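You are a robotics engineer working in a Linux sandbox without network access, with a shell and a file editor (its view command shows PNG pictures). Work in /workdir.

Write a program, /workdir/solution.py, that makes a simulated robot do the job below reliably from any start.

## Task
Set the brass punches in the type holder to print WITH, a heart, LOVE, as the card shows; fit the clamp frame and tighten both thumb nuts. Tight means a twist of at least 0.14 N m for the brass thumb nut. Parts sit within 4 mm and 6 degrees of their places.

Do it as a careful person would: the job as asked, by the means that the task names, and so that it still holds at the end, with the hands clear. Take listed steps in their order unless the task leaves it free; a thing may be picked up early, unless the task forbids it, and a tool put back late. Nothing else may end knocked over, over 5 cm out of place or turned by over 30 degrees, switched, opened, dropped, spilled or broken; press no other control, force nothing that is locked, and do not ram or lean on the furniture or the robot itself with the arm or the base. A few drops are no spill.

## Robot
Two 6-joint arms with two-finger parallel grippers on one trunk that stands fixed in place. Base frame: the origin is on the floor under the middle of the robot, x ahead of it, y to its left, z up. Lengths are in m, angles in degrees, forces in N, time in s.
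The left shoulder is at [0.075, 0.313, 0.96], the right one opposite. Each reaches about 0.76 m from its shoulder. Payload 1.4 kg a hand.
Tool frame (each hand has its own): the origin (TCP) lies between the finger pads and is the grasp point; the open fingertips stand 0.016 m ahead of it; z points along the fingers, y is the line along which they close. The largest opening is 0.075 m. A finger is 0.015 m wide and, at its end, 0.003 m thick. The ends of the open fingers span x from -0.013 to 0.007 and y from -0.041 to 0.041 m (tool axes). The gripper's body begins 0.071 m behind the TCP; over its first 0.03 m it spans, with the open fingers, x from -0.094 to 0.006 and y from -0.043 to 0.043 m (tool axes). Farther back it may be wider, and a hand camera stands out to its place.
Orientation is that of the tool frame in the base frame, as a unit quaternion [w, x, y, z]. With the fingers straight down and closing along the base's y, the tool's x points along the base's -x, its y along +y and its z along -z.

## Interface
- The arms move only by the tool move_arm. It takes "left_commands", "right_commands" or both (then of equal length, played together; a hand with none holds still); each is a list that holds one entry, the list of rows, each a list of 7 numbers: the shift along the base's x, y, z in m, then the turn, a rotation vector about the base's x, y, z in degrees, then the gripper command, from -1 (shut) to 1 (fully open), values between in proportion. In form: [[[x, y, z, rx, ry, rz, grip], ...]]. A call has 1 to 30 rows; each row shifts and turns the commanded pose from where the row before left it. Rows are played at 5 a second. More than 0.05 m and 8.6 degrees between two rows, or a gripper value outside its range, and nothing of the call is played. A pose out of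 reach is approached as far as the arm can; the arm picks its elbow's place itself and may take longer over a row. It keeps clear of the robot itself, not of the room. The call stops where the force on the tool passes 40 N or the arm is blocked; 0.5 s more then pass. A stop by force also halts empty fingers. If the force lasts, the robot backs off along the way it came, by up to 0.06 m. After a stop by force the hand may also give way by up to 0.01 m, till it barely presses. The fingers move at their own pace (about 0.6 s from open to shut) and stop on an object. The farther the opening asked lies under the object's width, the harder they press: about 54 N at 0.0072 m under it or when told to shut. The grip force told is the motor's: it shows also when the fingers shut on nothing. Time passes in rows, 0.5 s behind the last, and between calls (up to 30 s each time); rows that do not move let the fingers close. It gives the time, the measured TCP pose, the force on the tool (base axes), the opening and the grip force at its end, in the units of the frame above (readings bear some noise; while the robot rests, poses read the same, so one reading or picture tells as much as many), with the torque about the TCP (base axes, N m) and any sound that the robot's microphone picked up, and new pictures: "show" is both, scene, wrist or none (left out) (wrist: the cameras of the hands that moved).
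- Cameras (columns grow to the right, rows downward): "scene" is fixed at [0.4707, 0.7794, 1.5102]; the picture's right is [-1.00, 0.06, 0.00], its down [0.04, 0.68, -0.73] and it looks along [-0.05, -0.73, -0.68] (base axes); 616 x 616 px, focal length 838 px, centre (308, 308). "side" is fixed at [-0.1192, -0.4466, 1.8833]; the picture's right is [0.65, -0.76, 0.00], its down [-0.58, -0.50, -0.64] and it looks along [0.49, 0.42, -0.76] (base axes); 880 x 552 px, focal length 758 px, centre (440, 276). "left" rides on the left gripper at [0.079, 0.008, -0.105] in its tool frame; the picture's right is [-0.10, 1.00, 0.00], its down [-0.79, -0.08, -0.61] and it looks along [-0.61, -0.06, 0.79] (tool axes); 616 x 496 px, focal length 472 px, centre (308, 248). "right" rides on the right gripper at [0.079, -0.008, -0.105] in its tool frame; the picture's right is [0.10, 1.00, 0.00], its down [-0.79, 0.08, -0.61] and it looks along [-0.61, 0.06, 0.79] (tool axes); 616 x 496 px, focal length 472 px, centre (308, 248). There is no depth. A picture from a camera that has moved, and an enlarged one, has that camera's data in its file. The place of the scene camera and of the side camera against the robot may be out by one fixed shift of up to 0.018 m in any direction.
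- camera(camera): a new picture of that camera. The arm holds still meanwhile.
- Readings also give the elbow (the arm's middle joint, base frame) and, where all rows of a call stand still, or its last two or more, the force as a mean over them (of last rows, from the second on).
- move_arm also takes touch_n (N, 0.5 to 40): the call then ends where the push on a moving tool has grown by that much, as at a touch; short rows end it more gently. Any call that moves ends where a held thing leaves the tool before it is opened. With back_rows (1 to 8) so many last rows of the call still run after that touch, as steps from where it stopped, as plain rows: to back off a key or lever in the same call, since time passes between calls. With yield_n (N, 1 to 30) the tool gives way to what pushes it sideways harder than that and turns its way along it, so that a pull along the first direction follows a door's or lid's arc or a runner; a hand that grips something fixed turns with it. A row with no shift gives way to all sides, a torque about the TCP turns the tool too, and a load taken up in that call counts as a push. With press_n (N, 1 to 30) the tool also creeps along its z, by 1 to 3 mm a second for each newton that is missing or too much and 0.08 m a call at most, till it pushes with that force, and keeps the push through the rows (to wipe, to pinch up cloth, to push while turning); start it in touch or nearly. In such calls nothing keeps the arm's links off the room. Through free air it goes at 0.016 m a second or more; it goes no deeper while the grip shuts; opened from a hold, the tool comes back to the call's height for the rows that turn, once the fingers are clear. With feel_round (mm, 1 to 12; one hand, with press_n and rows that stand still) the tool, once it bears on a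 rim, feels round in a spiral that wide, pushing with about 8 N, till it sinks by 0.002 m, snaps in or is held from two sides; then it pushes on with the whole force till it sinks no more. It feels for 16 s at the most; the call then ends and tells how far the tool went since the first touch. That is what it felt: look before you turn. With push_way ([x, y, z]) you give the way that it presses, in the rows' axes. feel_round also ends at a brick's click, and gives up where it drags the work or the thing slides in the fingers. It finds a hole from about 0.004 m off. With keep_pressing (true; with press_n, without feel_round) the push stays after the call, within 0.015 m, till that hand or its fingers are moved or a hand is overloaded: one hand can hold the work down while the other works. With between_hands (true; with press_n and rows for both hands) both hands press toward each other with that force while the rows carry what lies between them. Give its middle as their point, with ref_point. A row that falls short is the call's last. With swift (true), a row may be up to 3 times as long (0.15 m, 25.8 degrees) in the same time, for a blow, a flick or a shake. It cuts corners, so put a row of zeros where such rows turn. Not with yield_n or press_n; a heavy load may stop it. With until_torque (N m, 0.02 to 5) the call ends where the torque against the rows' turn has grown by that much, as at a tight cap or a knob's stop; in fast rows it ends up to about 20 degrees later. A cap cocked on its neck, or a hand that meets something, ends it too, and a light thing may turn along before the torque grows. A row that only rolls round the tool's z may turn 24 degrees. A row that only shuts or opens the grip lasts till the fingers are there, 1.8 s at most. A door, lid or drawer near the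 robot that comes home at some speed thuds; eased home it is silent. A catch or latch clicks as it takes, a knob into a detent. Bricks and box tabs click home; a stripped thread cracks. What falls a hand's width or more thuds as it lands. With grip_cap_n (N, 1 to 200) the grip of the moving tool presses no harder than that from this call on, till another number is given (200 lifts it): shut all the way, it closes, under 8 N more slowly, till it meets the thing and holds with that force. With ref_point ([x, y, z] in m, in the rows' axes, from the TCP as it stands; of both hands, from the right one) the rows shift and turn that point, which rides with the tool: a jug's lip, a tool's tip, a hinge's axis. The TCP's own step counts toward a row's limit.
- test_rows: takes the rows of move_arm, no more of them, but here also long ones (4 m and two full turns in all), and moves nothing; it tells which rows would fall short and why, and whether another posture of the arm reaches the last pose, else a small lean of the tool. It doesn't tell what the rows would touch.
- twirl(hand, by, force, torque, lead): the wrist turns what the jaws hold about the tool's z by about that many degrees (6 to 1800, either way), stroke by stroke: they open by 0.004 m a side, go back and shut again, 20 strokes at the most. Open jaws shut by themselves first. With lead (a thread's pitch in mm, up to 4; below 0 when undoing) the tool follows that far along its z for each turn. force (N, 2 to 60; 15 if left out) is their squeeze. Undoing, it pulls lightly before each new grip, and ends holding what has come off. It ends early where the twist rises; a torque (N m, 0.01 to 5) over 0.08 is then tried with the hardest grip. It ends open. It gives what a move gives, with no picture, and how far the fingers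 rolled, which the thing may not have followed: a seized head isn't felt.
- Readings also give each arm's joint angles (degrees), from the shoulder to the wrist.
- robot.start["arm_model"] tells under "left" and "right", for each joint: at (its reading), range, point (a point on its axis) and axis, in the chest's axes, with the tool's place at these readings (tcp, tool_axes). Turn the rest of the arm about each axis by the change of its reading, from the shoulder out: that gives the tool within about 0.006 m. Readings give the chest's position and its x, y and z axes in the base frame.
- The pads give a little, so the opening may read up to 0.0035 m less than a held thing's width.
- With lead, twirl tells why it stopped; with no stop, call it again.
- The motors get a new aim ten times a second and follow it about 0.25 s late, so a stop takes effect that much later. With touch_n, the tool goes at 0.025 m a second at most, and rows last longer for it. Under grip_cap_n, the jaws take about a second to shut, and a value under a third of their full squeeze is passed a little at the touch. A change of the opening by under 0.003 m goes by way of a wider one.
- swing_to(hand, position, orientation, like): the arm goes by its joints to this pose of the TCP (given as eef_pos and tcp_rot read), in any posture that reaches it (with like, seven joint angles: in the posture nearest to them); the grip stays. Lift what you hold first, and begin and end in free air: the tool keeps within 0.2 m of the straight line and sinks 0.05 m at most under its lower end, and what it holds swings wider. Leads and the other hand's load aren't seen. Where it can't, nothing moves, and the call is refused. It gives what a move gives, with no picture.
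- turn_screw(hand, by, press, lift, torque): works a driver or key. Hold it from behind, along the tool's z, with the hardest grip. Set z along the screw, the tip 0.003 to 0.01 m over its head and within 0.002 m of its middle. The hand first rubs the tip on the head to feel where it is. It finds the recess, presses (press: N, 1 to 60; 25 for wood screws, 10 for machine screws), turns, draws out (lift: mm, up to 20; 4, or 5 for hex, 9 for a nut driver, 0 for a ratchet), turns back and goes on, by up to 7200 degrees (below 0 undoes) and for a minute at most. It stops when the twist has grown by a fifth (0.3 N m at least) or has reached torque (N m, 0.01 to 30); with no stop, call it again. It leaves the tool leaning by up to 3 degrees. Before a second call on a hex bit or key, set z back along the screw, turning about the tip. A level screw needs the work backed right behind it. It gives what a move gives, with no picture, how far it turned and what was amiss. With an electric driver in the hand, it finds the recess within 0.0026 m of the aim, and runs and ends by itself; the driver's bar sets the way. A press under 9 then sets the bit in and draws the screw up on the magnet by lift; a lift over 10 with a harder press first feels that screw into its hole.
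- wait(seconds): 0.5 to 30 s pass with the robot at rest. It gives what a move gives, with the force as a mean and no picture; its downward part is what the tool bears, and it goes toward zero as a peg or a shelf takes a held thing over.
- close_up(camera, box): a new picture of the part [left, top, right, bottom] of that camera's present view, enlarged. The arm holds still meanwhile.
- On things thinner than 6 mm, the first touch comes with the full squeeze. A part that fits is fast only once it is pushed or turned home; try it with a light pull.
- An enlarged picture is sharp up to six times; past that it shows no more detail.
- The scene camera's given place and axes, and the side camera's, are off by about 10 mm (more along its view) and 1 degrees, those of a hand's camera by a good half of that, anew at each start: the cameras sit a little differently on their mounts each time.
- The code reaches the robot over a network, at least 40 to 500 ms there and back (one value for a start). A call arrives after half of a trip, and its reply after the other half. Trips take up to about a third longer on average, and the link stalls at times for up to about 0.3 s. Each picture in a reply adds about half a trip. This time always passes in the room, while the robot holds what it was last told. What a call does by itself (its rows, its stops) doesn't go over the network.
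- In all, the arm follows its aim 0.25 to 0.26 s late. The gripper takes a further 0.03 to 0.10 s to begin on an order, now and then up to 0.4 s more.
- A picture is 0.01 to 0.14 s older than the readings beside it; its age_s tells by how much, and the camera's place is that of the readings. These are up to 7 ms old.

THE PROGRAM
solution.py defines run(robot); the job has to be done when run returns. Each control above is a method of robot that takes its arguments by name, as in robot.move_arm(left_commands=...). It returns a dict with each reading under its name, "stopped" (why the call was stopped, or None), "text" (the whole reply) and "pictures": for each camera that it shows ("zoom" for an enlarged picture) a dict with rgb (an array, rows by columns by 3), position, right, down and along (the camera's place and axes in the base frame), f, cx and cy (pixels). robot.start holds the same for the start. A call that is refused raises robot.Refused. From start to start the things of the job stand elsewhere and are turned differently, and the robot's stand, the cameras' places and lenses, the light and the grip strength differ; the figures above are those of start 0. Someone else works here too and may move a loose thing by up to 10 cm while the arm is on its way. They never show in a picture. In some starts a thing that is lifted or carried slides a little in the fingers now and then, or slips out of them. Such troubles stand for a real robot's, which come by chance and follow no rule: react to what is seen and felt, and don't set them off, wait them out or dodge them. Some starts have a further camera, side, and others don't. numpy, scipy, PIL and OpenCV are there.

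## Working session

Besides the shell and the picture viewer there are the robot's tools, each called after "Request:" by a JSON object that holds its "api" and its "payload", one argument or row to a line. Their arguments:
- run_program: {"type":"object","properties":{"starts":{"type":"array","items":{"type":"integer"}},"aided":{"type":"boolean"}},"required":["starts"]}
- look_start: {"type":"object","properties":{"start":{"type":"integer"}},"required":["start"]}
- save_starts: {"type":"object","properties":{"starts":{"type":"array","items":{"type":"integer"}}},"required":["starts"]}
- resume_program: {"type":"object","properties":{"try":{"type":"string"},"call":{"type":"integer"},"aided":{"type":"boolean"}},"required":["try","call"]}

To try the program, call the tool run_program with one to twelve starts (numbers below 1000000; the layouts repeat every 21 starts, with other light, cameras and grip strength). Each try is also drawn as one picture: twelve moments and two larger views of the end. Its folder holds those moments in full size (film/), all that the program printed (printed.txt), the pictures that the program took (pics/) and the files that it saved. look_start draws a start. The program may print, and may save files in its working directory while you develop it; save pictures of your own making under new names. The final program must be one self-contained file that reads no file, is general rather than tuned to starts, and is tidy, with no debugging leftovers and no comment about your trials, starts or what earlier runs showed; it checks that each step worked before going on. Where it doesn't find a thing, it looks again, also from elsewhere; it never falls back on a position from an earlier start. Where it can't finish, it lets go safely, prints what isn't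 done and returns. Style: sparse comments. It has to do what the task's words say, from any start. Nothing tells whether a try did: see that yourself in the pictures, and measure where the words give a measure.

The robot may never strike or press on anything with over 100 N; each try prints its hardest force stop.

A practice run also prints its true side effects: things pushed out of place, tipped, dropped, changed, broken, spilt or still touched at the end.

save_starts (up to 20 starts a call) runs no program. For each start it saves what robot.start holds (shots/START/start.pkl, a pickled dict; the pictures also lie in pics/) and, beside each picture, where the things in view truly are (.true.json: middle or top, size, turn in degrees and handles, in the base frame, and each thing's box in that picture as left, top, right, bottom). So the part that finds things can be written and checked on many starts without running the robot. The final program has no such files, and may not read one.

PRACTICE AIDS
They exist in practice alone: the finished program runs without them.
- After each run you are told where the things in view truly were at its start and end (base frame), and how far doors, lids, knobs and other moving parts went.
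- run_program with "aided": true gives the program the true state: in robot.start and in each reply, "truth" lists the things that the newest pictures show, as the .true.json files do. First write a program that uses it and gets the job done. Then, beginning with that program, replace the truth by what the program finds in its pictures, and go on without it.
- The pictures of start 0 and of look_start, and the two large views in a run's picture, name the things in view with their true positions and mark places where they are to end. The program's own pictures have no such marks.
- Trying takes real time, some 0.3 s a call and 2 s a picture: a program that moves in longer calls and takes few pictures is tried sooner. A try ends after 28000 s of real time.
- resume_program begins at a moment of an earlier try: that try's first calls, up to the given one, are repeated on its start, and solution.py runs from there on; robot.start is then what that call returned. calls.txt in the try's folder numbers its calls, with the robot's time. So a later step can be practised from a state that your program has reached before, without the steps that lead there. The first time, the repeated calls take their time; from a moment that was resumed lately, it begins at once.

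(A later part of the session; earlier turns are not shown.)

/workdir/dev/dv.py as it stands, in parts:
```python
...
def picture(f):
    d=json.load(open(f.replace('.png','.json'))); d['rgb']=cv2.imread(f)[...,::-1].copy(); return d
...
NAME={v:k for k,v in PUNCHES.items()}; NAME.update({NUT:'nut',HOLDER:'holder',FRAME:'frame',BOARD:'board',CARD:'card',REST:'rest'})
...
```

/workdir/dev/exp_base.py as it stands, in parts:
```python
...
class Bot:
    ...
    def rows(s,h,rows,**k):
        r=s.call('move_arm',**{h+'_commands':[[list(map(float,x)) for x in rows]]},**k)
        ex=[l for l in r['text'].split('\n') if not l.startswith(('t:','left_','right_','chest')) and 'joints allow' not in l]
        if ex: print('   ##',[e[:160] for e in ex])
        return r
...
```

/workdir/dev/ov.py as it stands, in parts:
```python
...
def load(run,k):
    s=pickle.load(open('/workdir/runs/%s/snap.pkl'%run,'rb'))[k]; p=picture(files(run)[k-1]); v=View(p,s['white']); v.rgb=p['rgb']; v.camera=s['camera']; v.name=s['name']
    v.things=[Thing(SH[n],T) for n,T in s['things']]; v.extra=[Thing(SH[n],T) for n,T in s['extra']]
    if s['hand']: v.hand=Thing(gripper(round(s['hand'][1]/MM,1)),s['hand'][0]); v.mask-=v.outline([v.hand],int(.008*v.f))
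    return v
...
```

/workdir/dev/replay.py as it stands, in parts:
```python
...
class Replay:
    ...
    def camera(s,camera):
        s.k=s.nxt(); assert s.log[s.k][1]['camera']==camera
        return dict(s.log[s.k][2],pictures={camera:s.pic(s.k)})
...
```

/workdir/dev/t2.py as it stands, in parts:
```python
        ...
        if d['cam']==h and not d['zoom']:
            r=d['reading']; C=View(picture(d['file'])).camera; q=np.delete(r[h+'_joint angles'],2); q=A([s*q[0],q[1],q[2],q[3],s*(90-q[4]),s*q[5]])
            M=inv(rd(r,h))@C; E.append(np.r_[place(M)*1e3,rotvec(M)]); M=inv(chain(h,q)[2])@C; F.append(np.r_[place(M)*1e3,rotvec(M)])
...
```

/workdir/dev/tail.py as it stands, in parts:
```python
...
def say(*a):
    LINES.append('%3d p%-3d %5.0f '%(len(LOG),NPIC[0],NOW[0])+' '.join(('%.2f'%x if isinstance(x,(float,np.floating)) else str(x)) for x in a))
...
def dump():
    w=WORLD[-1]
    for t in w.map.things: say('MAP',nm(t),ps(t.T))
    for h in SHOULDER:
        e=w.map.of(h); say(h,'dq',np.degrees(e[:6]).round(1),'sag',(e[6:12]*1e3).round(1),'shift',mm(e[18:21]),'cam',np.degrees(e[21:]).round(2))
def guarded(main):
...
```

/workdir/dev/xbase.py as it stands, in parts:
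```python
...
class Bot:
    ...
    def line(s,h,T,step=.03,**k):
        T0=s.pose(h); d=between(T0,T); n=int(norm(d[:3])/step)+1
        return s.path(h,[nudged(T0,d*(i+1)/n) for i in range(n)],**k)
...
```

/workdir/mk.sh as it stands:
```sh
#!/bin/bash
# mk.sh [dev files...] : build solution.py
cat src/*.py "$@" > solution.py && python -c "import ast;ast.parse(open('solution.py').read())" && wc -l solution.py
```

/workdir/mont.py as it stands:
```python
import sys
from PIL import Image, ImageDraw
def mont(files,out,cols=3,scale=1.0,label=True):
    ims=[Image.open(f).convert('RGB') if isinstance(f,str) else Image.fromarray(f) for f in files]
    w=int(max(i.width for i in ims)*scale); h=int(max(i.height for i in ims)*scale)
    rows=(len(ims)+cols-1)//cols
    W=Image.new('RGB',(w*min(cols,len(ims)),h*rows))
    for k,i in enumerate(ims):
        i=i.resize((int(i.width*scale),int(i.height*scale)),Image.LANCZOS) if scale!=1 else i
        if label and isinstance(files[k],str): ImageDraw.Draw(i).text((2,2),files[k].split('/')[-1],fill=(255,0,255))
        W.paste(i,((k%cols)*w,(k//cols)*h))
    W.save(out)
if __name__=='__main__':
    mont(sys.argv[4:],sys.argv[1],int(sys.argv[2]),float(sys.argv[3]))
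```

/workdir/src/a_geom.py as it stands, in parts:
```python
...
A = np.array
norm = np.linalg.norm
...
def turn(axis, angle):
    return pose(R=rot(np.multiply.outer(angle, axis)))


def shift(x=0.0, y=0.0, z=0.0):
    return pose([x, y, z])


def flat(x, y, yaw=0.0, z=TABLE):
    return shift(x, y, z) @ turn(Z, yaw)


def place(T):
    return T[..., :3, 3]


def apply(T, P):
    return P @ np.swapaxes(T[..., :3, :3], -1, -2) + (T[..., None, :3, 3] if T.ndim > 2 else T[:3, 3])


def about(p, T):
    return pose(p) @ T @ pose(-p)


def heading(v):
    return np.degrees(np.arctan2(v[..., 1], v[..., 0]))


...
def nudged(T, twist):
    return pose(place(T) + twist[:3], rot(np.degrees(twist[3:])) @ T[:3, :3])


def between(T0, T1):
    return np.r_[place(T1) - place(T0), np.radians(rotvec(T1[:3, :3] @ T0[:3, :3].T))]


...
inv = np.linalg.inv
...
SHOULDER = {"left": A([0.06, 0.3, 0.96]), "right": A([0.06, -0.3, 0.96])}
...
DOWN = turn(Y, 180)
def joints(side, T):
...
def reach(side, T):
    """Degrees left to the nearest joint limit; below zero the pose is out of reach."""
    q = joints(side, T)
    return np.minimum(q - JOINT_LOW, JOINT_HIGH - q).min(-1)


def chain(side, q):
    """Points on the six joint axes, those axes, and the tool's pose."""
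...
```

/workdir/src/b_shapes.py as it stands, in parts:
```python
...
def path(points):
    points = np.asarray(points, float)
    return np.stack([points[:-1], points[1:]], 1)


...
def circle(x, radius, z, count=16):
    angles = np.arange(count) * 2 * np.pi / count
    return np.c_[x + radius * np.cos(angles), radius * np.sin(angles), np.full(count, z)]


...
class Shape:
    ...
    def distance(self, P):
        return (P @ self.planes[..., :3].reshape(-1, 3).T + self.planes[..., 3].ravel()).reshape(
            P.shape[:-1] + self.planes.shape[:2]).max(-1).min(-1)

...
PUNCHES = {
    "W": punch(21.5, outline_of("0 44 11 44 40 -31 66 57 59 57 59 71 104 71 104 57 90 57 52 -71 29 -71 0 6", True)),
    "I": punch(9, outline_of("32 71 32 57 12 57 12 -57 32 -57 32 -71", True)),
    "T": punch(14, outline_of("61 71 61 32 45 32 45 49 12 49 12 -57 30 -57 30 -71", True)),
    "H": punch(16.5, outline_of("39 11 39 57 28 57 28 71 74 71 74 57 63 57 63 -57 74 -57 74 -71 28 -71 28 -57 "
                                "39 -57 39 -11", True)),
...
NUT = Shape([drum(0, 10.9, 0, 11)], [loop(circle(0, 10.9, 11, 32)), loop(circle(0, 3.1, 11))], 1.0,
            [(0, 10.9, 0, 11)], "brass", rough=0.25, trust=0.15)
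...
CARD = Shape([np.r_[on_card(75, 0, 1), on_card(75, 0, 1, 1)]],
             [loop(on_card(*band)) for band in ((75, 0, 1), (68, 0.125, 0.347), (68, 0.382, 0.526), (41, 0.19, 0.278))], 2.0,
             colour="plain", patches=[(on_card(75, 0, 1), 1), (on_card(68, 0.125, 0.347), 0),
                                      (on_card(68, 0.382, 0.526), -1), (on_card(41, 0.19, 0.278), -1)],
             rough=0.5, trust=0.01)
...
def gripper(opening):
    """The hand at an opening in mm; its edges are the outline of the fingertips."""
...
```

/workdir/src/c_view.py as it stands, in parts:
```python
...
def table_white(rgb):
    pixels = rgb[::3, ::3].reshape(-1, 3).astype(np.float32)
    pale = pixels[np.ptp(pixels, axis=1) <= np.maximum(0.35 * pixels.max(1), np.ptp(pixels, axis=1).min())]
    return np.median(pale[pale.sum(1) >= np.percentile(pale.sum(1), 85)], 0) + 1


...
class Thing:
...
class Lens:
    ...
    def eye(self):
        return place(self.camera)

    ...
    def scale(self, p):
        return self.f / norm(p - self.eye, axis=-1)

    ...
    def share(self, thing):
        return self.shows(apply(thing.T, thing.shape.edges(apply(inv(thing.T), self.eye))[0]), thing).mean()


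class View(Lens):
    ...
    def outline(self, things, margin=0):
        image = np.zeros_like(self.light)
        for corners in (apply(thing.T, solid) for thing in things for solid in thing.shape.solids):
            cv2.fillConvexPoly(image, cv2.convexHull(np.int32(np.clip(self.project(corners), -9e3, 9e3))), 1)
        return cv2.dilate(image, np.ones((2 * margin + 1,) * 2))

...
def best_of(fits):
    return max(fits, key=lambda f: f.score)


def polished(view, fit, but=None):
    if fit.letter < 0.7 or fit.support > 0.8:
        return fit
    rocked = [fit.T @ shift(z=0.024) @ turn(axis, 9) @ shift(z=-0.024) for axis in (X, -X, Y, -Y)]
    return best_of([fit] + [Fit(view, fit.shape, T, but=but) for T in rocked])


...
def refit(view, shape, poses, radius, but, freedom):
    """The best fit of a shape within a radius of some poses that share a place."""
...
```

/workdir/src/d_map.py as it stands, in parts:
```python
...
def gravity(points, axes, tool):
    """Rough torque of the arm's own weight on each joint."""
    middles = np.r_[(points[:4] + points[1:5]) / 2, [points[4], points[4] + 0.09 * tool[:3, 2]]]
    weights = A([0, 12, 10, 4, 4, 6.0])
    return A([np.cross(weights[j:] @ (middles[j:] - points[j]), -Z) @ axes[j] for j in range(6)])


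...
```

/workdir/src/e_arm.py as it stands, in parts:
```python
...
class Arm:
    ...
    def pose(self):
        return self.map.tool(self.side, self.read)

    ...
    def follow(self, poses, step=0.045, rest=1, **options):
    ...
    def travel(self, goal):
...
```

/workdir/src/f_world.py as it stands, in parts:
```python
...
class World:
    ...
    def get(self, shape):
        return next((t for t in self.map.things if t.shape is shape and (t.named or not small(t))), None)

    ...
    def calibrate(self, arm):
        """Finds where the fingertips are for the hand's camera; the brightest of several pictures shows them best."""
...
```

```bash
cd /workdir && cat dev/tail.py dev/jobtail.py dev/y2.py dev/replay.py dev/obs_dump.py dev/t8.py dev/dv.py; ls runs v | head -120
```

```text
# ================================================================ development only
import pickle, time, traceback
np.set_printoptions(linewidth=200,suppress=True,precision=4)
NAME={v:k for k,v in PUNCHES.items()}; NAME.update({NUT:'nut',HOLDER:'holder',FRAME:'frame',BOARD:'board',CARD:'card',REST:'rest'})
LOG=[]; LINES=[]; NPIC=[0]; NOW=[0.]
def say(*a):
    LINES.append('%3d p%-3d %5.0f '%(len(LOG),NPIC[0],NOW[0])+' '.join(('%.2f'%x if isinstance(x,(float,np.floating)) else str(x)) for x in a))
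def mm(v): return np.round(np.asarray(v)*1e3,1)
def nm(t): return NAME.get(t.shape,'?')+('' if t.named or t.shape.glyph is None else '?')
def ps(T): return '%s yaw %.1f tilt %.1f'%(mm(place(T)),heading(T[:3,0]),tilt(T))
class Spy:
    def __init__(s,r): s.r=r; s.start=r.start; s.Refused=r.Refused
    def __getattr__(s,n):
        def call(**k):
            try: r=getattr(s.r,n)(**k)
            except s.Refused as e: LOG.append((n,k,{'refused':str(e)})); say('REFUSED',n,str(e)[:200]); raise
            LOG.append((n,k,{a:({c:{x:y for x,y in p.items() if x!='rgb'} for c,p in b.items()} if a=='pictures' else b) for a,b in r.items()}))
            NPIC[0]+=len(r.get('pictures') or {}); NOW[0]=r.get('t',NOW[0])
            ex=[l for l in r['text'].split('\n') if l.strip() and not l.startswith(('t:','left_','right_','chest','zoom','The picture')) and 'joints allow' not in l and n not in('close_up','camera')]
            if ex or r.get('stopped'): say('   ##',n,r.get('stopped'),[e[:260] for e in ex])
            return r
        return call
def wrap(cls,name,before=None,after=None):
    f=getattr(cls,name)
    def g(*a,**k):
        if before: before(*a,**k)
        r=f(*a,**k)
        if after: after(r,*a,**k)
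        return r
    setattr(cls,name,g)
WORLD=[]
wrap(World,'__init__',after=lambda r,s,*a: WORLD.append(s))
wrap(World,'record',before=lambda s,v,t,f: setattr(s,'_was',(t.T.copy(),t in s.map.things)),after=lambda r,s,v,t,f: (f.shape.radius>.03 or not s._was[1] or norm(place(t.T)-place(s._was[0]))>.001) and say('  saw' if s._was[1] else '  NEW',v.name[0],nm(t),ps(t.T),'d',mm(place(t.T)-place(s._was[0])),'sup',f.support,'tint',f.tint,'let',float(f.letter),'sh',f.share))
wrap(World,'track',after=lambda r,s,v,t: r or say('  miss',v.name[0],nm(t)))
wrap(World,'calibrate',after=lambda r,s,a: say('mount',a.side,mm(place(a.mount)-place(a.given_mount)),rotvec(a.mount@inv(a.given_mount)).round(2)))
def dump():
    w=WORLD[-1]
    for t in w.map.things: say('MAP',nm(t),ps(t.T))
    for h in SHOULDER:
        e=w.map.of(h); say(h,'dq',np.degrees(e[:6]).round(1),'sag',(e[6:12]*1e3).round(1),'shift',mm(e[18:21]),'cam',np.degrees(e[21:]).round(2))
def guarded(main):
    def run(robot):
        t0=time.process_time()
        try: main(Spy(robot))
        except Exception: print(traceback.format_exc()[-900:]); say(traceback.format_exc())
        finally:
            if WORLD: dump()
            if getattr(robot,'replay',False) is not True:
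                open('trace.txt','w').write('\n'.join(LINES)+'\n'); pickle.dump((LOG,{k:v for k,v in robot.start.items()}),open('log.pkl','wb')); pickle.dump(SNAP,open('snap.pkl','wb'))
            print('calls',len(LOG),'pics',NPIC[0],'t',NOW[0],'cpu %.0f'%(time.process_time()-t0))
    return run
SNAP={}
def snap(v,extra=()):
    w=WORLD[-1]; w.aim(v)
    SNAP[v.index]=dict(camera=v.camera,name=v.name,white=w.white[v.name],hand=v.hand and (v.hand.T,v.opening),things=[(NAME.get(t.shape),t.T.copy()) for t in v.things],extra=[(NAME.get(t.shape),t.T.copy()) for t in extra])
def _viewed(v,s,*a,**k): v.index=NPIC[0]; snap(v)
wrap(World,'view',after=_viewed)
wrap(World,'scan',after=lambda v,s,*a,**k: snap(v))
wrap(World,'measure',after=lambda r,s,v,*a,**k: snap(v,[s.last_fit]))
import io
JOB=[]; CK={}
SHAPES={id(k):v for k,v in NAME.items()}
def freeze(job):
    class P(pickle.Pickler):
        def persistent_id(s,o):
            if isinstance(o,Shape): return SHAPES.get(id(o),'x')
            if isinstance(o,Spy): return 'robot'
            if isinstance(o,type) and o.__name__ in CLASSES: return 'cls'+o.__name__
    b=io.BytesIO(); P(b).dump(job); return b.getvalue()
CLASSES={c.__name__:c for c in (Job,World,Map,Arm,Planner,Thing,Fit)}
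def thaw(data,robot):
    class U(pickle.Unpickler):
        def persistent_load(s,k): return robot if k=='robot' else CLASSES[k[3:]] if k.startswith('cls') else {v:q for q,v in NAME.items()}.get(k)
    return U(io.BytesIO(data)).load()
def gs(p,t): return '%s lean %.0f slant %.0f w%.1f sp%.0f k%d c%.2f'%(p.arm.side,180-tilt(t.T@p.grasp.pick),norm(rotvec(p.grasp.pick@inv(p.grasp.hold))),p.grasp.width*1e3,p.spread*1e3,p.grasp.kind,p.cost)
def checkpoint(job):
    job.world.last_fit=None; CK[BASE[0]+len(LOG)]=freeze(job); say('CK',BASE[0]+len(LOG))
BASE=[0]
wrap(Job,'step',before=checkpoint)
wrap(Job,'take',before=lambda s,t,p: say('TAKE',nm(t),ps(t.T),gs(p,t),'' if p.release is None else '-> '+ps(p.release)),after=lambda r,s,t,p: say('  took' if r else '  NOT TAKEN','op',p.arm.opening*1e3))
wrap(Job,'check_hold',before=lambda s,a,v: setattr(s,'_ih',a.in_hand),after=lambda r,s,a,v: say('  hold',r,'d',mm(place(a.in_hand)-place(s._ih)),rotvec(a.in_hand@inv(s._ih)).round(1),'sup',s.world.last_fit.support,'let',float(s.world.last_fit.letter),'sh',s.world.last_fit.share))
wrap(Job,'set_punch',before=lambda s,p,h: say('SET',nm(p)),after=lambda r,s,p,h: say('  set',nm(p),ps(s.world.fitted[p]) if p in s.world.fitted else 'FAILED','sup',s.world.last_fit.support,'let',float(s.world.last_fit.letter)))
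wrap(Planner,'choose_bench',after=lambda r,s: say('BENCH',ps(s.bench.T),r))
def _rel(a):
    h=a.world.get(HOLDER)
    return '' if not (a.held and h and norm(place(h.T)-place(a.pose))<.13) else 'in holder %s %s'%(mm(place(inv(h.T)@a.pose@a.in_hand)),rotvec(inv(h.T)@a.pose@a.in_hand).round(1))
wrap(Arm,'go',before=lambda a,T,*x,**k: setattr(a,'_n',len(LOG)),after=lambda r,a,T,*x,**k: say('    go',r,'n',len(LOG)-a._n,'err',mm(place(a.pose)-place(T)),'%.1f'%norm(rotvec(a.pose@inv(T))),'F',a.force.round(),_rel(a)))
wrap(Arm,'push',after=lambda r,a,*d,**k: say('    push',mm(d).tolist(),'F',a.force.round(),_rel(a)))
def finish():
    pickle.dump(CK,open('ck.pkl','wb'))
def resumed(robot,run,call):
    job=thaw(pickle.load(open('/workdir/runs/%s/ck.pkl'%run,'rb'))[call],robot); BASE[0]=call; WORLD.append(job.world)
    for a in job.world.arms.values():
        if a.side+'_eef_pos' in robot.start: a.note(robot.start)
    return job
def main(robot):
    job=Job(robot)
    try:
        job.begin()
        while len(job.world.fitted)<3 and len(LOG)<330 and job.step(): pass
        checkpoint(job)
    finally: finish()
run=guarded(main)
"replay.py RUN DEVFILE : approximate offline replay of a run's pictures through the present src"
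import sys; sys.path[:0]=['/workdir/dev']
import dv,glob,pickle,json,cv2,numpy as np
class Replay:
    replay=True
    class Refused(Exception): pass
    def __init__(s,run):
        s.log,s.start=pickle.load(open(run+'/log.pkl','rb'))
        fs=[f for f in sorted(glob.glob(run+'/pics/*.png'),key=lambda f:int(f.split('/')[-1].split('_')[0])) if '/000_' not in f]
        s.file={k:f for k,f in zip([k for k,c in enumerate(s.log) if c[2].get('pictures')],fs)}; s.k=-1
    def pic(s,k):
        p=dict(list(s.log[k][2]['pictures'].values())[0]); p['rgb']=cv2.imread(s.file[k])[...,::-1].copy(); return p
    def nxt(s): return next((k for k in range(s.k+1,len(s.log)) if s.log[k][0]=='camera'),len(s.log))
    def move_arm(s,**kw): return next(s.log[k][2] for k in range(s.nxt()-1,-1,-1) if s.log[k][0]=='move_arm')
    def camera(s,camera):
        s.k=s.nxt(); assert s.log[s.k][1]['camera']==camera
        return dict(s.log[s.k][2],pictures={camera:s.pic(s.k)})
    def close_up(s,camera,box):
        ks=[k for k in range(s.k,s.nxt()) if s.log[k][0]=='close_up']; b=np.array(box,float)
        d=[abs(np.array(s.log[k][1]['box'])-b).max()/(b[2]-b[0]) for k in ks]
        if d and min(d)<.25: p=s.pic(ks[int(np.argmin(d))])
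        else:
            p=s.pic(s.k); z=p['rgb'].shape[1]/(b[2]-b[0])
            p.update(rgb=cv2.resize(p['rgb'][box[1]:box[3],box[0]:box[2]],None,fx=z,fy=z,interpolation=cv2.INTER_CUBIC),f=p['f']*z,cx=(p['cx']-b[0])*z,cy=(p['cy']-b[1])*z)
        return dict(text='',pictures={'zoom':p})
def load(*files):
    g={}; exec(compile(dv.build('/workdir/dev/tail.py',*files),'sol','exec'),g); return g
if __name__=='__main__':
    g=load(sys.argv[2]); r=Replay(sys.argv[1]); g['run'](r); open('/workdir/v/trace%s.txt'%sys.argv[1].split('start')[-1],'w').write('\n'.join(g['LINES'])+'\n')
    T={}
    for c in r.log:
        for t in c[2].get('truth',[]): T[(t['name'],round(t['centre'][1],2))]=t
    w=g['WORLD'][-1]; E=[]
    for t in w.map.things:
        n=g['nm'](t).strip('?'); c=[q for q in T.values() if n.lower() in q['name'].split() and 'rest' not in q['name']]
        if c: q=min(c,key=lambda q:np.linalg.norm(q['centre']-t.middle)); E.append((g['nm'](t),t.middle-q['centre'],g['tilt'](t.T)-q['tilt'],(g['heading'](t.T[:3,0])-q['yaw']+90)%180-90,t.middle))
    M=np.array([np.r_[np.c_[np.eye(2),[-e[4][1],e[4][0]]]] for e in E if len(e[0])<3]).reshape(-1,3); k=np.linalg.lstsq(M,np.array([e[1][:2] for e in E if len(e[0])<3]).ravel(),rcond=None)[0]
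    print('shift',(k*[1e3,1e3,57.3]).round(1),' '.join('%s(%.0f,%.0f,%.0f|t%.0f y%.0f)'%(e[0],*(e[1]-[k[0]-k[2]*e[4][1],k[1]+k[2]*e[4][0],0])*1e3,e[2],e[3]*(e[0]!='nut')) for e in E),'| misses',sum('miss' in l for l in g['LINES']),'things',len(w.map.things))
OBS=[]
def _o(s,v,t,f):
    rel=inv(v.camera)@f.T; R6=np.kron(np.eye(2),v.camera[:3,:3].T)
    OBS.append(dict(cam=v.name,given=v.given,rel=rel,cov=R6@f.covariance@R6.T,name=NAME[t.shape],named=f.letter>.85,sup=f.support,scale=v.scale(f.middle),share=f.share,mid=f.middle,pic=NPIC[0]))
wrap(Map,'observe',before=_o)
def main(robot):
    import sys
    w=World(robot)
    for a in w.arms.values(): w.calibrate(a)
    w.survey(); T={}
    for c in robot.r.log:
        for t in c[2].get('truth',[]): T.setdefault((t['name'],round(t['centre'][1],2)),t)
    pickle.dump((OBS,list(T.values()),{h:(a.mount,a.given_mount) for h,a in w.arms.items()}),open('/workdir/v/obs_%s.pkl'%sys.argv[1].split('/')[-1],'wb'))
run=guarded(main)
import sys; sys.path[:0]=['/workdir/dev']
from dv import *
SH={v:k for k,v in NAME.items()}
for f in sorted(glob.glob('/workdir/v/obs_*.pkl')):
    O,TR,M=pickle.load(open(f,'rb')); m=Map(); th={}; rows=[]
    class V: pass
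    def cam(o):
        v=V(); v.name=o['cam']
        if v.name=='scene': v.camera=nudged(o['given'],m.of('scene'))
        else:
            mo,g=M[v.name]; tool=m.tool(v.name,o['given']@inv(g)); v.camera=tool@pose(R=rot(np.degrees(m.of(v.name)[21:])))@mo; v.hand=Thing(None,tool)
        v.eye=place(v.camera); return v
    def truth(o):
        c=[q for q in TR if o['name'].lower() in q['name'].split() and 'rest' not in q['name'] and q['tilt']<1 and norm(q['centre']-o['mid'])<.04]
        if not c: return None
        q=c[0]; y=heading((cam(o).camera@o['rel'])[:3,0]); yaw=y if o['name']=='nut' else y-((y-q['yaw']+90)%180-90)
        return flat(*q['centre'][:2],yaw,q['foot_top_z'][0])
    def miss(o):
        v=cam(o); T=truth(o); R6=np.kron(np.eye(2),v.camera[:3,:3])
        return v,T,between(v.camera@o['rel'],T),R6@o['cov']@R6.T+np.diag([4e-4]*3+[5e-3]*3)**2
    O=[o for o in O if truth(o) is not None]
    for o in O:
        if o['name'] in('card','frame','holder') or o['sup']<.7: continue
        v,T,d,N=miss(o); m.update(m.gradient(v,Thing(None,T),False),d,N)
    print(f[-14:-4])
    for h in SHOULDER:
        e=m.of(h); print('  ',h[0],'dq',np.degrees(e[:6]).round(1),'sag',(e[7:10]*1e3).round(1),'cam',np.degrees(e[21:]).round(1),'tcp err',mm if 0 else (between(tool_at(SHOULDER[h]*[1,1,0]+[.42,0,.78]),m.tool(h,tool_at(SHOULDER[h]*[1,1,0]+[.42,0,.78])))*np.repeat([1e3,57.3],3)).round(1))
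    out=[]
    for o in O:
        v,T,d,N=miss(o); c=d@np.linalg.solve(N,d)
        if o['cam']!='scene' or c>15: out.append('%s%s(%.0f|%.1f %.0fmm %.1f°)'%(o['cam'][0],o['name'][:3],c,o['sup'],norm(d[:3])*1e3,np.degrees(norm(d[3:]))))
    print('    ',' '.join(out))
import sys,json,glob,pickle,time,os
sys.path[:0]=['/workdir']
from mont import mont
def build(*extra):
    return ''.join(open(f).read() for f in sorted(glob.glob('/workdir/src/*.py'))+list(extra))
exec(compile(build(),'sol','exec'))
np.set_printoptions(linewidth=200,suppress=True,precision=4)
def picture(f):
    d=json.load(open(f.replace('.png','.json'))); d['rgb']=cv2.imread(f)[...,::-1].copy(); return d
def dataset(run):
    "list of dict(file,cam,tag,reading,truth) for runs made with dev/x5.py"
    log=pickle.load(open(run+'/log.pkl','rb')); S={k:(c,t) for k,c,t in log[-1][1]}
    fs=[f for f in sorted(glob.glob(run+'/pics/*.png')) if '/000_' not in f]; out=[]; T={}; last=None
    for c in log[:-1]:
        for t in c[2].get('truth',[]): T[(t['name'],round(t['centre'][1],2) if 'nut' in t['name'] else 0)]=t
    for k,c in enumerate(log[:-1]):
        if 'left_eef_pos' in c[2]: last=c[2]
        if k in S: out.append(dict(file=fs[len(out)],cam=S[k][0],tag=S[k][1],reading=last,zoom=c[0]=='close_up'))
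    return out,list(T.values())
def rd(r,h):
    w,x,y,z=r[h+'_tcp_rot']; return pose(r[h+'_eef_pos'],Rotation.from_quat([x,y,z,w]).as_matrix())
NAME={v:k for k,v in PUNCHES.items()}; NAME.update({NUT:'nut',HOLDER:'holder',FRAME:'frame',BOARD:'board',CARD:'card',REST:'rest'})
def draw(v,things,S=1,text=True):
    img=cv2.resize(v.rgb,None,fx=S,fy=S,interpolation=cv2.INTER_CUBIC)
    for t in things:
        if not hasattr(t.shape,'dots'): continue
        P=apply(t.T,t.shape.edges(apply(inv(t.T),v.eye))[0])
        for u in (v.project(P)+.5)*S-.5:
            if abs(u).max()<1e4: cv2.circle(img,(int(round(u[0])),int(round(u[1]))),1 if S*v.scale(t.middle)>3500 else 0,(255,0,255),-1)
        if text and hasattr(t,'support'):
            u=np.clip(v.project(t.middle)*S+[-60,-50],[0,20],[400*S,490*S]); cv2.putText(img,'%s %.2f %.2f %.2f'%(NAME.get(t.shape,''),t.support,t.tint,t.letter),(int(u[0]),int(u[1])),0,.8,(0,255,0),2)
    return img
runs:
003_start0
004_start1
005_start1
006_start1
006_start13
006_start8
007_start10
007_start8
008_start14
010_start13
011_start0
011_start10
011_start15
011_start17
011_start19
011_start2
011_start4
011_start7
012_start0
013_start0
013_start17
013_start3
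013_start5
014_start0

v:
a.png
a.txt
b.png
b.txt
c.png
card17.png
card3.png
card5.png
chart.png
m.png
obs_013_start0.pkl
obs_013_start17.pkl
obs_013_start3.pkl
obs_013_start5.pkl
obs_014_start0.pkl
scenes0.png
scenes1.png
trace0.txt
trace17.txt
trace3.txt
trace5.txt
views0.pkl
views17.pkl
views3.pkl
views5.pkl
```

```bash
cd /workdir && python - <<'E'
import pickle
L,S=pickle.load(open('runs/014_start0/log.pkl','rb'))
for t in S['truth']: print({k:v for k,v in t.items() if k in('name','centre','yaw','tilt','size','foot_top_z')})
print(S['arm_model']['right'])
E
sed -n 1,200p runs/014_start0/trace.txt | cut -c1-170 | tail -60
```

```text
{'name': 'type holder', 'centre': [0.653, -0.032, 0.775], 'size': [0.226, 0.048, 0.03], 'yaw': -92.0, 'tilt': 0, 'foot_top_z': [0.76, 0.789]}
{'name': 'letter w punch', 'centre': [0.486, 0.035, 0.772], 'size': [0.022, 0.026, 0.024], 'yaw': 25.0, 'tilt': 0, 'foot_top_z': [0.76, 0.784]}
{'name': 'letter i punch', 'centre': [0.543, 0.3, 0.764], 'size': [0.009, 0.026, 0.024], 'yaw': 102.0, 'tilt': 90, 'foot_top_z': [0.76, 0.769]}
{'name': 'letter t punch', 'centre': [0.46, 0.216, 0.772], 'size': [0.014, 0.026, 0.024], 'yaw': -91.0, 'tilt': 0, 'foot_top_z': [0.76, 0.784]}
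{'name': 'letter h punch', 'centre': [0.495, 0.157, 0.783], 'size': [0.016, 0.026, 0.024], 'yaw': 78.0, 'tilt': 9, 'foot_top_z': [0.768, 0.797]}
{'name': 'heart punch', 'centre': [0.686, 0.246, 0.772], 'size': [0.016, 0.026, 0.024], 'yaw': -48.0, 'tilt': 0, 'foot_top_z': [0.76, 0.784]}
{'name': 'letter l punch', 'centre': [0.533, 0.344, 0.772], 'size': [0.012, 0.026, 0.024], 'yaw': -162.0, 'tilt': 0, 'foot_top_z': [0.76, 0.784]}
{'name': 'letter o punch', 'centre': [0.682, 0.143, 0.772], 'size': [0.018, 0.026, 0.024], 'yaw': -15.0, 'tilt': 0, 'foot_top_z': [0.76, 0.784]}
{'name': 'letter v punch', 'centre': [0.614, 0.34, 0.772], 'size': [0.015, 0.026, 0.024], 'yaw': 82.0, 'tilt': 0, 'foot_top_z': [0.76, 0.784]}
{'name': 'letter e punch', 'centre': [0.451, 0.236, 0.766], 'size': [0.013, 0.026, 0.024], 'yaw': -117.0, 'tilt': 90, 'foot_top_z': [0.76, 0.773]}
{'name': 'clamp frame', 'centre': [0.56, -0.036, 0.774], 'size': [0.226, 0.044, 0.004], 'yaw': -94.0, 'tilt': 0, 'foot_top_z': [0.772, 0.776]}
{'name': 'brass thumb nut', 'centre': [0.492, -0.052, 0.765], 'size': [0.022, 0.021, 0.011], 'yaw': 175.0, 'tilt': 0, 'foot_top_z': [0.76, 0.771]}
{'name': 'brass thumb nut', 'centre': [0.489, -0.164, 0.765], 'size': [0.022, 0.021, 0.011], 'yaw': -24.0, 'tilt': 0, 'foot_top_z': [0.76, 0.771]}
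{'name': 'frame rest', 'centre': [0.56, -0.036, 0.766], 'size': [0.18, 0.048, 0.012], 'yaw': -94.0, 'tilt': 0, 'foot_top_z': [0.76, 0.772]}
{'name': 'setting card', 'centre': [0.634, -0.247, 0.815], 'size': [0.15, 0.085, 0.109], 'yaw': -95.0, 'tilt': 0, 'foot_top_z': [0.76, 0.869]}
{'name': 'letter n punch', 'centre': [0.568, 0.181, 0.78], 'size': [0.02, 0.026, 0.024], 'yaw': -90.0, 'tilt': 0, 'foot_top_z': [0.768, 0.792]}
{'at': [42.22, 13.21, 0.0, 90.11, 76.25, 89.6, 41.99], 'range': [[-148.0, 173.0], [-88.0, 118.0], [0.0, 0.0], [2.0, 175.0], [-88.0, 88.0], [2.0, 178.0], [-118.0, 118.0]], 'point': [[0.06, -0.3, -0.0409], [0.0748, -0.2865, 0.0], [0.0748, -0.2865, 0.0], [0.1195, -0.246, 0.257], [0.3062, -0.0765, 0.259], [0.3359, -0.0496, 0.1853], [0.3067, -0.0758, 0.1497]], 'axis': [[0.0, 0.0, 1.0], [-0.672, 0.7406, 0.0], [0.0, 0.0, 0.0], [-0.672, 0.7406, 0.0], [-0.672, 0.7406, 0.0], [-0.7405, -0.672, -0.0075], [0.0009, 0.0102, -0.9999]], 'slides': [False, False, False, False, False, False, False], 'tcp': [0.2628, -0.0746, 0.0186], 'tool_axes': [[-1.0, -0.0041, -0.0009], [-0.0041, 0.9999, 0.0102], [0.0009, 0.0102, -0.9999]]}
 60 p36     93 TAKE holder [650.7 -35.7 760. ] yaw -93.2 tilt 0.0 right lean 20 slant 20 w10.5 sp22 k102 c0.91 -> [ 452. -164.  760.] yaw -90.0 tilt 0.0
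 62 p37     95   saw r holder [653.5 -41.2 760. ] yaw -92.6 tilt 0.0 d [ 2.8 -5.5  0. ] sup 0.53 tint 0.76 let 0.00 sh 0.59
 65 p37     99     go True n 3 err [-0.3  0.2  0.7] 0.2 F [ 8.  3. -1.] 
 66 p37    100     go False n 1 err [5.9 1.8 6.6] 1.6 F [-7. -3.  1.] 
 67 p37    102     go True n 1 err [-0.8 -1.4 -0.1] 0.7 F [-5. -4.  1.] 
 67 p37    102   NOT TAKEN op 23.00
 67 p37    102 CK 67
 67 p37    102 TAKE holder [653.5 -41.2 760. ] yaw -92.6 tilt 0.0 right lean 35 slant 35 w10.5 sp18 k108 c1.09 -> [ 452. -164.  760.] yaw -90.0 tilt 0.0
 70 p38    112   saw r holder [652.2 -38.  760. ] yaw -92.2 tilt 0.0 d [-1.3  3.2 -0. ] sup 0.49 tint 0.70 let 0.00 sh 0.52
 72 p38    114     go True n 2 err [-0.1 -0.2  0.2] 0.1 F [-8. -6. -0.] 
 76 p38    118     go True n 4 err [-0.4 -0.   0. ] 0.3 F [11.  7. -2.] 
 78 p38    121    ## move_arm stopped in row 6 (right hand): the held thing left the tool; the commanded pose is now the measured one ['stopped in row 6 (right hand): the
 78 p38    121 Traceback (most recent call last):
  File "solution.py", line 1619, in run
    try: main(Spy(robot))
         ~~~~^^^^^^^^^^^^
  File "solution.py", line 1667, in main
    while len(job.world.fitted)<3 and len(LOG)<330 and job.step(): pass
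                                                       ~~~~~~~~^^
  File "solution.py", line 1602, in g
    r=f(*a,**k)
  File "solution.py", line 1554, in step
    self.bring_holder(holder)
    ~~~~~~~~~~~~~~~~~^^^^^^^^
  File "solution.py", line 1509, in bring_holder
    if self.take(holder, plan):
       ~~~~~~~~~^^^^^^^^^^^^^^
  File "solution.py", line 1602, in g
    r=f(*a,**k)
  File "solution.py", line 1445, in take
    arm.push(0.028 * Z, step=0.007)
    ~~~~~~~~^^^^^^^^^^^^^^^^^^^^^^^
  File "solution.py", line 1602, in g
    r=f(*a,**k)
  File "solution.py", line 806, in push
    return self.play(rows + [np.zeros(6)], **options)
           ~~~~~~~~~^^^^^^^^^^^^^^^^^^^^^^^^^^^^^^^^^
  File "solution.py", line 777, in play
    raise Slipped("the %s hand lost what it held" % self.side)
<run_path>.Slipped: the right hand lost what it held

 78 p38    121 MAP board [582.8 208.3 760. ] yaw 90.6 tilt 0.1
 78 p38    121 MAP T [474.  223.7 760.1] yaw -90.6 tilt 0.3
 78 p38    121 MAP E? [474.5 250.1 766.4] yaw 170.7 tilt 88.9
 78 p38    121 MAP I [559.8 297.5 764.5] yaw 45.4 tilt 90.0
 78 p38    121 MAP O [698.9 151.6 759.9] yaw -13.8 tilt 0.1
 78 p38    121 MAP heart [701.5 256.  759.9] yaw -48.0 tilt 0.1
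 78 p38    121 MAP V [627.5 349.4 760. ] yaw 82.7 tilt 0.0
 78 p38    121 MAP H [508.  163.3 769.7] yaw 78.4 tilt 9.3
 78 p38    121 MAP N [582.9 190.7 770.4] yaw 90.7 tilt 0.4
 78 p38    121 MAP F [645.5 190.6 769.2] yaw -89.2 tilt 1.3
 78 p38    121 MAP L [546.2 353.3 760. ] yaw -161.8 tilt 0.0
 78 p38    121 MAP card [ 653.9 -251.7  760. ] yaw -93.2 tilt 0.0
 78 p38    121 MAP frame [576.7 -30.8 772. ] yaw -93.3 tilt 0.0
 78 p38    121 MAP A [643.7 270.4 774.4] yaw -89.3 tilt 0.3
 78 p38    121 MAP nut [ 507.8 -159.9  760. ] yaw -2.7 tilt 0.0
 78 p38    121 MAP W [502.2  40.8 760. ] yaw 25.3 tilt 0.0
 78 p38    121 MAP nut [509.4 -46.2 760. ] yaw 2.4 tilt 0.0
 78 p38    121 left dq [ 0.9 -0.3 -0.6 -2.2  0.3 -1.5] sag [ 0.  -0.9  0.3  1.1  0.  -0. ] shift [-0.1 -0.1 -0.1] cam [-0.16 -0.17 -0.16]
 78 p38    121 right dq [-0.8 -1.   0.4 -0.1 -0.2  1.7] sag [ 0.   1.9  2.1  1.  -0.1  0. ] shift [ 0.7 -0.  -0.1] cam [ 0.07 -0.11  0.21]
```

```bash
cd /workdir && cat > dev/z1.py <<'E'
def main(robot):
    w=World(robot); TR=robot.start['truth']; rng=np.random.default_rng(5)
    for a in w.arms.values(): w.calibrate(a)
    card=[t for t in TR if 'card' in t['name']]
    obst=[Thing(CARD,flat(*t['centre'][:2],t['yaw'])) for t in card]
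    ups=A([t['centre'] for t in TR if 'punch' in t['name'] or 'nut' in t['name']])
    for side,a in w.arms.items():
        n=0; tries=0
        while n<42 and tries<60000:
            tries+=1
            T=pose([rng.uniform(.3,.65),rng.uniform(-.2,.4),rng.uniform(.83,.93)])@turn(Z,rng.uniform(-110,110))@turn(X,rng.uniform(-30,30))@turn(Y,-rng.uniform(-25,35))@DOWN
            if reach(side,T)<6: continue
            P=apply(T,gripper(75).skin)
            if P[:,2].min()<.815 or any(o.distance(P).min()<.05 for o in obst): continue
            d=apply(inv(T@a.mount),ups); vis=(d[:,2]>.05)&(abs(d[:,0]/d[:,2])<.55)&(d[:,1]/d[:,2]<.15)&(d[:,1]/d[:,2]>-.47)&(d[:,2]<.3)
            if vis.sum()<(4 if tries<30000 else 2): continue
            up=a.pose.copy(); 
            a.follow([shift(z=max(0,.93-up[2,3]))@up]) if up[2,3]<.92 and reach(side,shift(z=.93-up[2,3])@up)>0 else None
            a.travel(shift(z=.03)@T if reach(side,shift(z=.03)@T)>0 else T); a.follow([nudged(T,np.r_[rng.normal(0,.006,3),rng.normal(0,.04,3)])]); a.follow([T],rest=2)
            robot.camera(camera=side); n+=1
        say(side,n,tries)
        a.follow([shift(z=.05)@a.pose]); a.travel(a.home)
    pickle.dump({h:(a.mount,a.given_mount) for h,a in w.arms.items()},open('mount.pkl','wb'))
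run=guarded(main)
E
./mk.sh dev/tail.py dev/z1.py
```

```text
1658 solution.py
```

Request:
{"api": "run_program", "payload": {
  "starts": [1,8],
  "aided": true
}}

```text
start 1: the program ran to its end; ended at 594 s after 420 calls; force stops 0; side effects: none; picture: runs/015_start1/film.png
truly, at the start (base frame, m): type holder middle [0.476, -0.111, 0.775], turned 76.0 degrees; letter w punch middle [0.338, 0.228, 0.772], turned -92.0 degrees; letter i punch middle [0.298, 0.162, 0.772], turned -170.0 degrees; letter t punch middle [0.502, 0.239, 0.772], turned 32.0 degrees; letter h punch middle [0.417, 0.142, 0.782], turned 116.0 degrees; heart punch middle [0.455, 0.272, 0.772], turned 20.0 degrees; letter l punch middle [0.332, 0.171, 0.783], turned 28.0 degrees; letter o punch middle [0.376, 0.036, 0.783], turned 38.0 degrees; letter v punch middle [0.297, 0.022, 0.772], turned 113.0 degrees; letter e punch middle [0.434, 0.219, 0.772], turned 173.0 degrees; clamp frame middle [0.349, -0.13, 0.774], turned -92.0 degrees; brass thumb nut middle [0.574, -0.041, 0.765], turned -87.0 degrees; brass thumb nut middle [0.324, -0.345, 0.765], turned -121.0 degrees; letter n punch middle [0.418, 0.081, 0.78], turned -90.0 degrees; type board middle [0.418, 0.1, 0.765], turned -90.0 degrees; letter a punch middle [0.48, 0.157, 0.78], turned -90.0 degrees
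truly, at the end (base frame, m): type holder middle [0.476, -0.111, 0.775], turned 76.0 degrees; letter w punch middle [0.338, 0.228, 0.772], turned -92.0 degrees; letter i punch middle [0.298, 0.162, 0.772], turned -170.0 degrees; letter t punch middle [0.502, 0.239, 0.772], turned 32.0 degrees; letter h punch middle [0.417, 0.142, 0.782], turned 116.0 degrees; heart punch middle [0.455, 0.272, 0.772], turned 20.0 degrees; letter l punch middle [0.332, 0.171, 0.783], turned 28.0 degrees; letter o punch middle [0.376, 0.036, 0.783], turned 38.0 degrees; letter v punch middle [0.297, 0.022, 0.772], turned 113.0 degrees; letter e punch middle [0.434, 0.219, 0.772], turned 173.0 degrees; clamp frame middle [0.349, -0.13, 0.774], turned -92.0 degrees; brass thumb nut middle [0.574, -0.041, 0.765], turned -87.0 degrees; brass thumb nut middle [0.324, -0.345, 0.765], turned -121.0 degrees; setting card middle [0.49, -0.344, 0.815], turned -90.0 degrees; frame rest middle [0.349, -0.13, 0.766], turned -92.0 degrees; letter a punch middle [0.48, 0.157, 0.78], turned -90.0 degrees
calls 420 pics 88 t 594.0 cpu 7

start 8: the program ran to its end; ended at 595 s after 419 calls; force stops 0; side effects: none; picture: runs/015_start8/film.png
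truly, at the start (base frame, m): type holder middle [0.456, -0.083, 0.775], turned 95.0 degrees; letter w punch middle [0.307, 0.025, 0.772], turned -166.0 degrees; letter i punch middle [0.407, 0.248, 0.772], turned 30.0 degrees; letter t punch middle [0.442, 0.069, 0.783], turned 166.0 degrees; letter h punch middle [0.308, 0.119, 0.772], turned 17.0 degrees; heart punch middle [0.5, 0.28, 0.772], turned -101.0 degrees; letter l punch middle [0.351, 0.133, 0.782], turned -133.0 degrees; letter o punch middle [0.317, 0.265, 0.772], turned -179.0 degrees; letter v punch middle [0.364, 0.244, 0.772], turned 98.0 degrees; letter e punch middle [0.363, 0.347, 0.772], turned -122.0 degrees; clamp frame middle [0.38, -0.072, 0.774], turned -90.0 degrees; brass thumb nut middle [0.343, -0.229, 0.765], turned 50.0 degrees; brass thumb nut middle [0.548, 0.018, 0.765], turned 98.0 degrees; frame rest middle [0.38, -0.072, 0.766], turned -90.0 degrees; letter n punch middle [0.418, 0.131, 0.78], turned -90.0 degrees; type board middle [0.418, 0.15, 0.765], turned -90.0 degrees
truly, at the end (base frame, m): type holder middle [0.456, -0.083, 0.775], turned 95.0 degrees; letter w punch middle [0.307, 0.025, 0.772], turned -166.0 degrees; letter i punch middle [0.407, 0.248, 0.772], turned 30.0 degrees; letter t punch middle [0.442, 0.069, 0.783], turned 166.0 degrees; letter h punch middle [0.308, 0.119, 0.772], turned 17.0 degrees; heart punch middle [0.5, 0.28, 0.772], turned -101.0 degrees; letter l punch middle [0.351, 0.133, 0.782], turned -133.0 degrees; letter o punch middle [0.317, 0.265, 0.772], turned -179.0 degrees; letter v punch middle [0.364, 0.244, 0.772], turned 98.0 degrees; letter e punch middle [0.363, 0.347, 0.772], turned -122.0 degrees; clamp frame middle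 [0.38, -0.072, 0.774], turned -90.0 degrees; brass thumb nut middle [0.343, -0.229, 0.765], turned 50.0 degrees; brass thumb nut middle [0.548, 0.018, 0.765], turned 98.0 degrees; setting card middle [0.486, -0.296, 0.815], turned -95.0 degrees; letter a punch middle [0.48, 0.207, 0.78], turned -90.0 degrees; type board middle [0.418, 0.15, 0.765], turned -90.0 degrees
calls 419 pics 88 t 594.5 cpu 7
```

```bash
cd /workdir && cat > dev/z1a.py <<'E'
import sys; sys.path[:0]=['/workdir/dev']
from dv import *
run=sys.argv[1]; L,S=pickle.load(open(run+'/log.pkl','rb')); M=pickle.load(open(run+'/mount.pkl','rb'))
fs=[f for f in sorted(glob.glob(run+'/pics/*.png')) if '/000_' not in f]
ks=[k for k,c in enumerate(L) if c[2].get('pictures')]
TR={}
for c in L:
    for t in c[2].get('truth',[]): TR.setdefault((t['name'],round(t['centre'][1],2)),t)
things=[]
for t in TR.values():
    n=t['name']; sh=NUT if 'nut' in n else PUNCHES[n.split()[1].upper()] if 'letter' in n else PUNCHES['heart'] if 'heart' in n else None
    if sh and t['tilt']<2: things.append(Thing(sh,flat(*t['centre'][:2],t['yaw'],t['foot_top_z'][0])))
out=[]; white={}
for k,f in list(zip(ks,fs))[-84:]:
    h=L[k][1]['camera']; p=picture(f); white.setdefault(h,table_white(p['rgb'])); v=View(p,white[h]); mo,g=M[h]
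    read=v.camera@inv(g); v.camera=read@mo; v.hand=Thing(gripper(75.0),read); v.mask-=v.outline([v.hand],4); v.things=[]
    obs=[]; off=np.zeros(3)
    for i,t in sorted(enumerate(things),key=lambda e:norm(e[1].middle-v.eye)):
        if v.share(t)<.8 or v.scale(t.middle)<1500: continue
        fits=[refit(v,t.shape,[pose(off)@about(t.middle,turn(Z,a+fl))@t.T for a in (0,-5,5)],.012 if obs else .025,None,np.repeat([.05,.2],3)) for fl in ((0,180) if t.shape.glyph else (0,))]
        fit=polished(v,best_of(fits))
        if fit.support>.7 and (fit.letter>.88 or (t.shape is NUT and fit.tint>.7)):
            R6=np.kron(np.eye(2),v.camera[:3,:3].T); obs.append((i,inv(v.camera)@fit.T,R6@fit.covariance@R6.T)); off=(place(fit.T)-place(t.T))*[1,1,0]
    qs=[A(c[2][h+'_joint angles']) for c in L[:k] if h+'_joint angles' in c[2]][-3:]
    out.append(dict(h=h,read=read,obs=obs,qs=qs,file=f))
pickle.dump((out,[(NAME[t.shape],t.T) for t in things],M),open('v/z1_%s.pkl'%run[-1],'wb')); print([len(o['obs']) for o in out])
E
(python dev/z1a.py runs/015_start1 & python dev/z1a.py runs/015_start8; wait)
```

```text
[5, 3, 4, 3, 3, 4, 3, 6, 4, 4, 2, 4, 3, 5, 4, 4, 5, 4, 3, 2, 3, 2, 3, 5, 4, 3, 3, 5, 3, 4, 3, 4, 2, 4, 5, 3, 5, 2, 4, 4, 3, 4, 2, 3, 2, 3, 4, 6, 4, 3, 4, 2, 3, 1, 4, 5, 1, 5, 5, 3, 5, 3, 5, 3, 3, 4, 3, 3, 4, 3, 4, 2, 5, 4, 4, 3, 4, 2, 2, 7, 3, 3, 2, 1]
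[4, 5, 5, 4, 4, 4, 2, 3, 4, 4, 4, 6, 5, 4, 3, 4, 5, 6, 4, 4, 5, 6, 4, 4, 4, 2, 2, 4, 4, 5, 3, 4, 3, 5, 4, 5, 6, 4, 4, 4, 4, 5, 2, 4, 4, 3, 3, 4, 2, 4, 2, 3, 3, 2, 4, 4, 3, 4, 2, 3, 3, 3, 2, 4, 5, 2, 3, 3, 3, 2, 4, 2, 4, 4, 3, 4, 3, 2, 2, 2, 2, 4, 6, 3]
```

```bash
cd /workdir && cat > dev/z1b.py <<'E'
import sys; sys.path[:0]=['/workdir/dev']
from dv import *
from scipy.optimize import least_squares
def prep(s):
    out,TH,M=pickle.load(open('v/z1_%s.pkl'%s,'rb')); out=[o for o in out if len(o['obs'])>=2]
    T0=[T.copy() for _,T in TH]
    for i,(n,T) in enumerate(TH):
        ys=[heading((o['read']@M[o['h']][0]@r)[:3,0]) for o in out for j,r,c in o['obs'] if j==i]
        if ys and np.median(abs((A(ys)-heading(T[:3,0])+180)%360-180))>90 and n!='nut': T0[i]=T@turn(Z,180)
    C=[o['read']@M[o['h']][0] for o in out]; T=[t.copy() for t in T0]; nC=len(C); N=6*(nC+len(T))
    for it in range(8):
        Hs=np.zeros((N,N)); b=np.zeros(N); chi=[]
        for k,o in enumerate(out):
            for i,rel,cov in o['obs']:
                seen=C[k]@rel
                if TH[i][0]=='nut': seen=seen@turn(Z,heading((inv(seen)@T[i])[:3,0]))
                elif (inv(seen)@T[i])[0,0]<0: seen=seen@turn(Z,180)
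                R6=np.kron(np.eye(2),C[k][:3,:3]); W=inv(R6@cov@R6.T); d=between(seen,T[i]); c=d@W@d; chi.append(c); W=W/(1+c/25)**(it>1)
                J=np.zeros((6,N)); J[:,6*k:6*k+6]=np.eye(6); J[:3,6*k+3:6*k+6]=np.cross(np.eye(3),place(seen)-place(C[k])).T; J[:,6*(nC+i):][:,:6]=-np.eye(6)
                Hs+=J.T@W@J; b+=J.T@W@d
        for i in range(len(T)):
            W=np.diag(1/np.r_[3e-4,3e-4,1e-4 if T0[i][2,3]<.761 else 1e-3,.01,.01,.006]**2); sl=slice(6*(nC+i),6*(nC+i)+6); Hs[sl,sl]+=W; b[sl]+=W@between(T[i],T0[i])
        x=np.linalg.solve(Hs,b).reshape(-1,6); C=[nudged(c,d) for c,d in zip(C,x)]; T=[nudged(t,d) for t,d in zip(T,x[nC:])]
    P=inv(Hs)
    for k,o in enumerate(out): o['cam']=C[k]; o['P']=P[6*k:6*k+6,6*k:6*k+6]
    print(s,'chi med',np.median(chi).round(1),'p90',np.percentile(chi,90).round(1),'cam sd',np.median([np.sqrt(np.diag(o['P']))*np.repeat([1e3,57.3],3) for o in out],0).round(2))
    return out,M
if __name__=='__main__':
    import matplotlib; matplotlib.use('Agg'); import matplotlib.pyplot as plt
    D={s:prep(s) for s in '18'}; pickle.dump(D,open('v/z1.pkl','wb'))
    fig,ax=plt.subplots(4,6,figsize=(18,10))
    for r,(s,h) in enumerate([(s,h) for s in '18' for h in SHOULDER]):
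        out,M=D[s]; E=[];G=[];DQ=[]
        for o in out:
            if o['h']!=h: continue
            q=joints(h,o['read']); E.append(joints(h,o['cam']@inv(M[h][0]))-q); G.append(gravity(*chain(h,q))); DQ.append(q if 1 else 0); 
            o['dir']=np.sign(np.delete(o['qs'][-1]-o['qs'][-2],2)*[1,1,1,1,1,1])
        E,G=A(E),A(G); Dr=A([o['dir'] for o in out if o['h']==h])
        for j in range(6): ax[r,j].scatter(G[:,j] if j else A(DQ)[:,0],E[:,j],c=Dr[:,j],cmap='bwr',s=14); ax[r,j].set_title('%s %s q%d'%(s,h,j+1))
    plt.tight_layout(); plt.savefig('v/m.png',dpi=70)
E
python dev/z1b.py
```

```text
Traceback (most recent call last):
  File "/workdir/dev/z1b.py", line 29, in <module>
    import matplotlib; matplotlib.use('Agg'); import matplotlib.pyplot as plt
    ^^^^^^^^^^^^^^^^^
ModuleNotFoundError: No module named 'matplotlib'
```

```bash
cd /workdir && cat > dev/plot.py <<'E'
import cv2,numpy as np
def scatter(x,y,c=None,title='',w=250,h=190):
    im=np.full((h,w,3),255,np.uint8); x=np.asarray(x,float); y=np.asarray(y,float); c=np.zeros(len(x)) if c is None else c
    f=lambda v,a,n:(v-a.min())/(np.ptp(a)+1e-9)*(n-40)+25
    for u,v,k in zip(f(x,x,w),h-f(y,y,h)+5,c): cv2.circle(im,(int(u),int(v)),2,(0,0,220) if k>0 else (220,0,0) if k<0 else (0,0,0),-1)
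    if x.min()<0<x.max(): cv2.line(im,(int(f(0,x,w)),15),(int(f(0,x,w)),h),(190,190,190))
    cv2.putText(im,'%s x%.2g..%.2g y%.1f..%.1f'%(title,x.min(),x.max(),y.min(),y.max()),(2,11),0,.38,(0,0,0)); cv2.rectangle(im,(0,0),(w-1,h-1),(0,0,0)); return im
def save(rows,f='/workdir/v/m.png'): cv2.imwrite(f,np.vstack([np.hstack(r) for r in rows]))
E
python - <<'E'
s=open('dev/z1b.py').read()
s=s.replace("import matplotlib; matplotlib.use('Agg'); import matplotlib.pyplot as plt","import plot; rows=[]").replace("    fig,ax=plt.subplots(4,6,figsize=(18,10))\n","")
s=s[:s.index("        for j in range(6): ax")]+"        rows.append([plot.scatter(G[:,j] if j else A(DQ)[:,0],E[:,j],Dr[:,j],'%s%s q%d'%(s,h[0],j+1)) for j in range(6)])\n    plot.save(rows)\n"
open('dev/z1b.py','w').write(s)
E
python dev/z1b.py
```

```text
1 chi med 1.8 p90 5.7 cam sd [1.01 1.04 0.89 0.28 0.25 0.12]
8 chi med 2.0 p90 6.9 cam sd [0.91 0.9  0.72 0.24 0.22 0.1 ]
```

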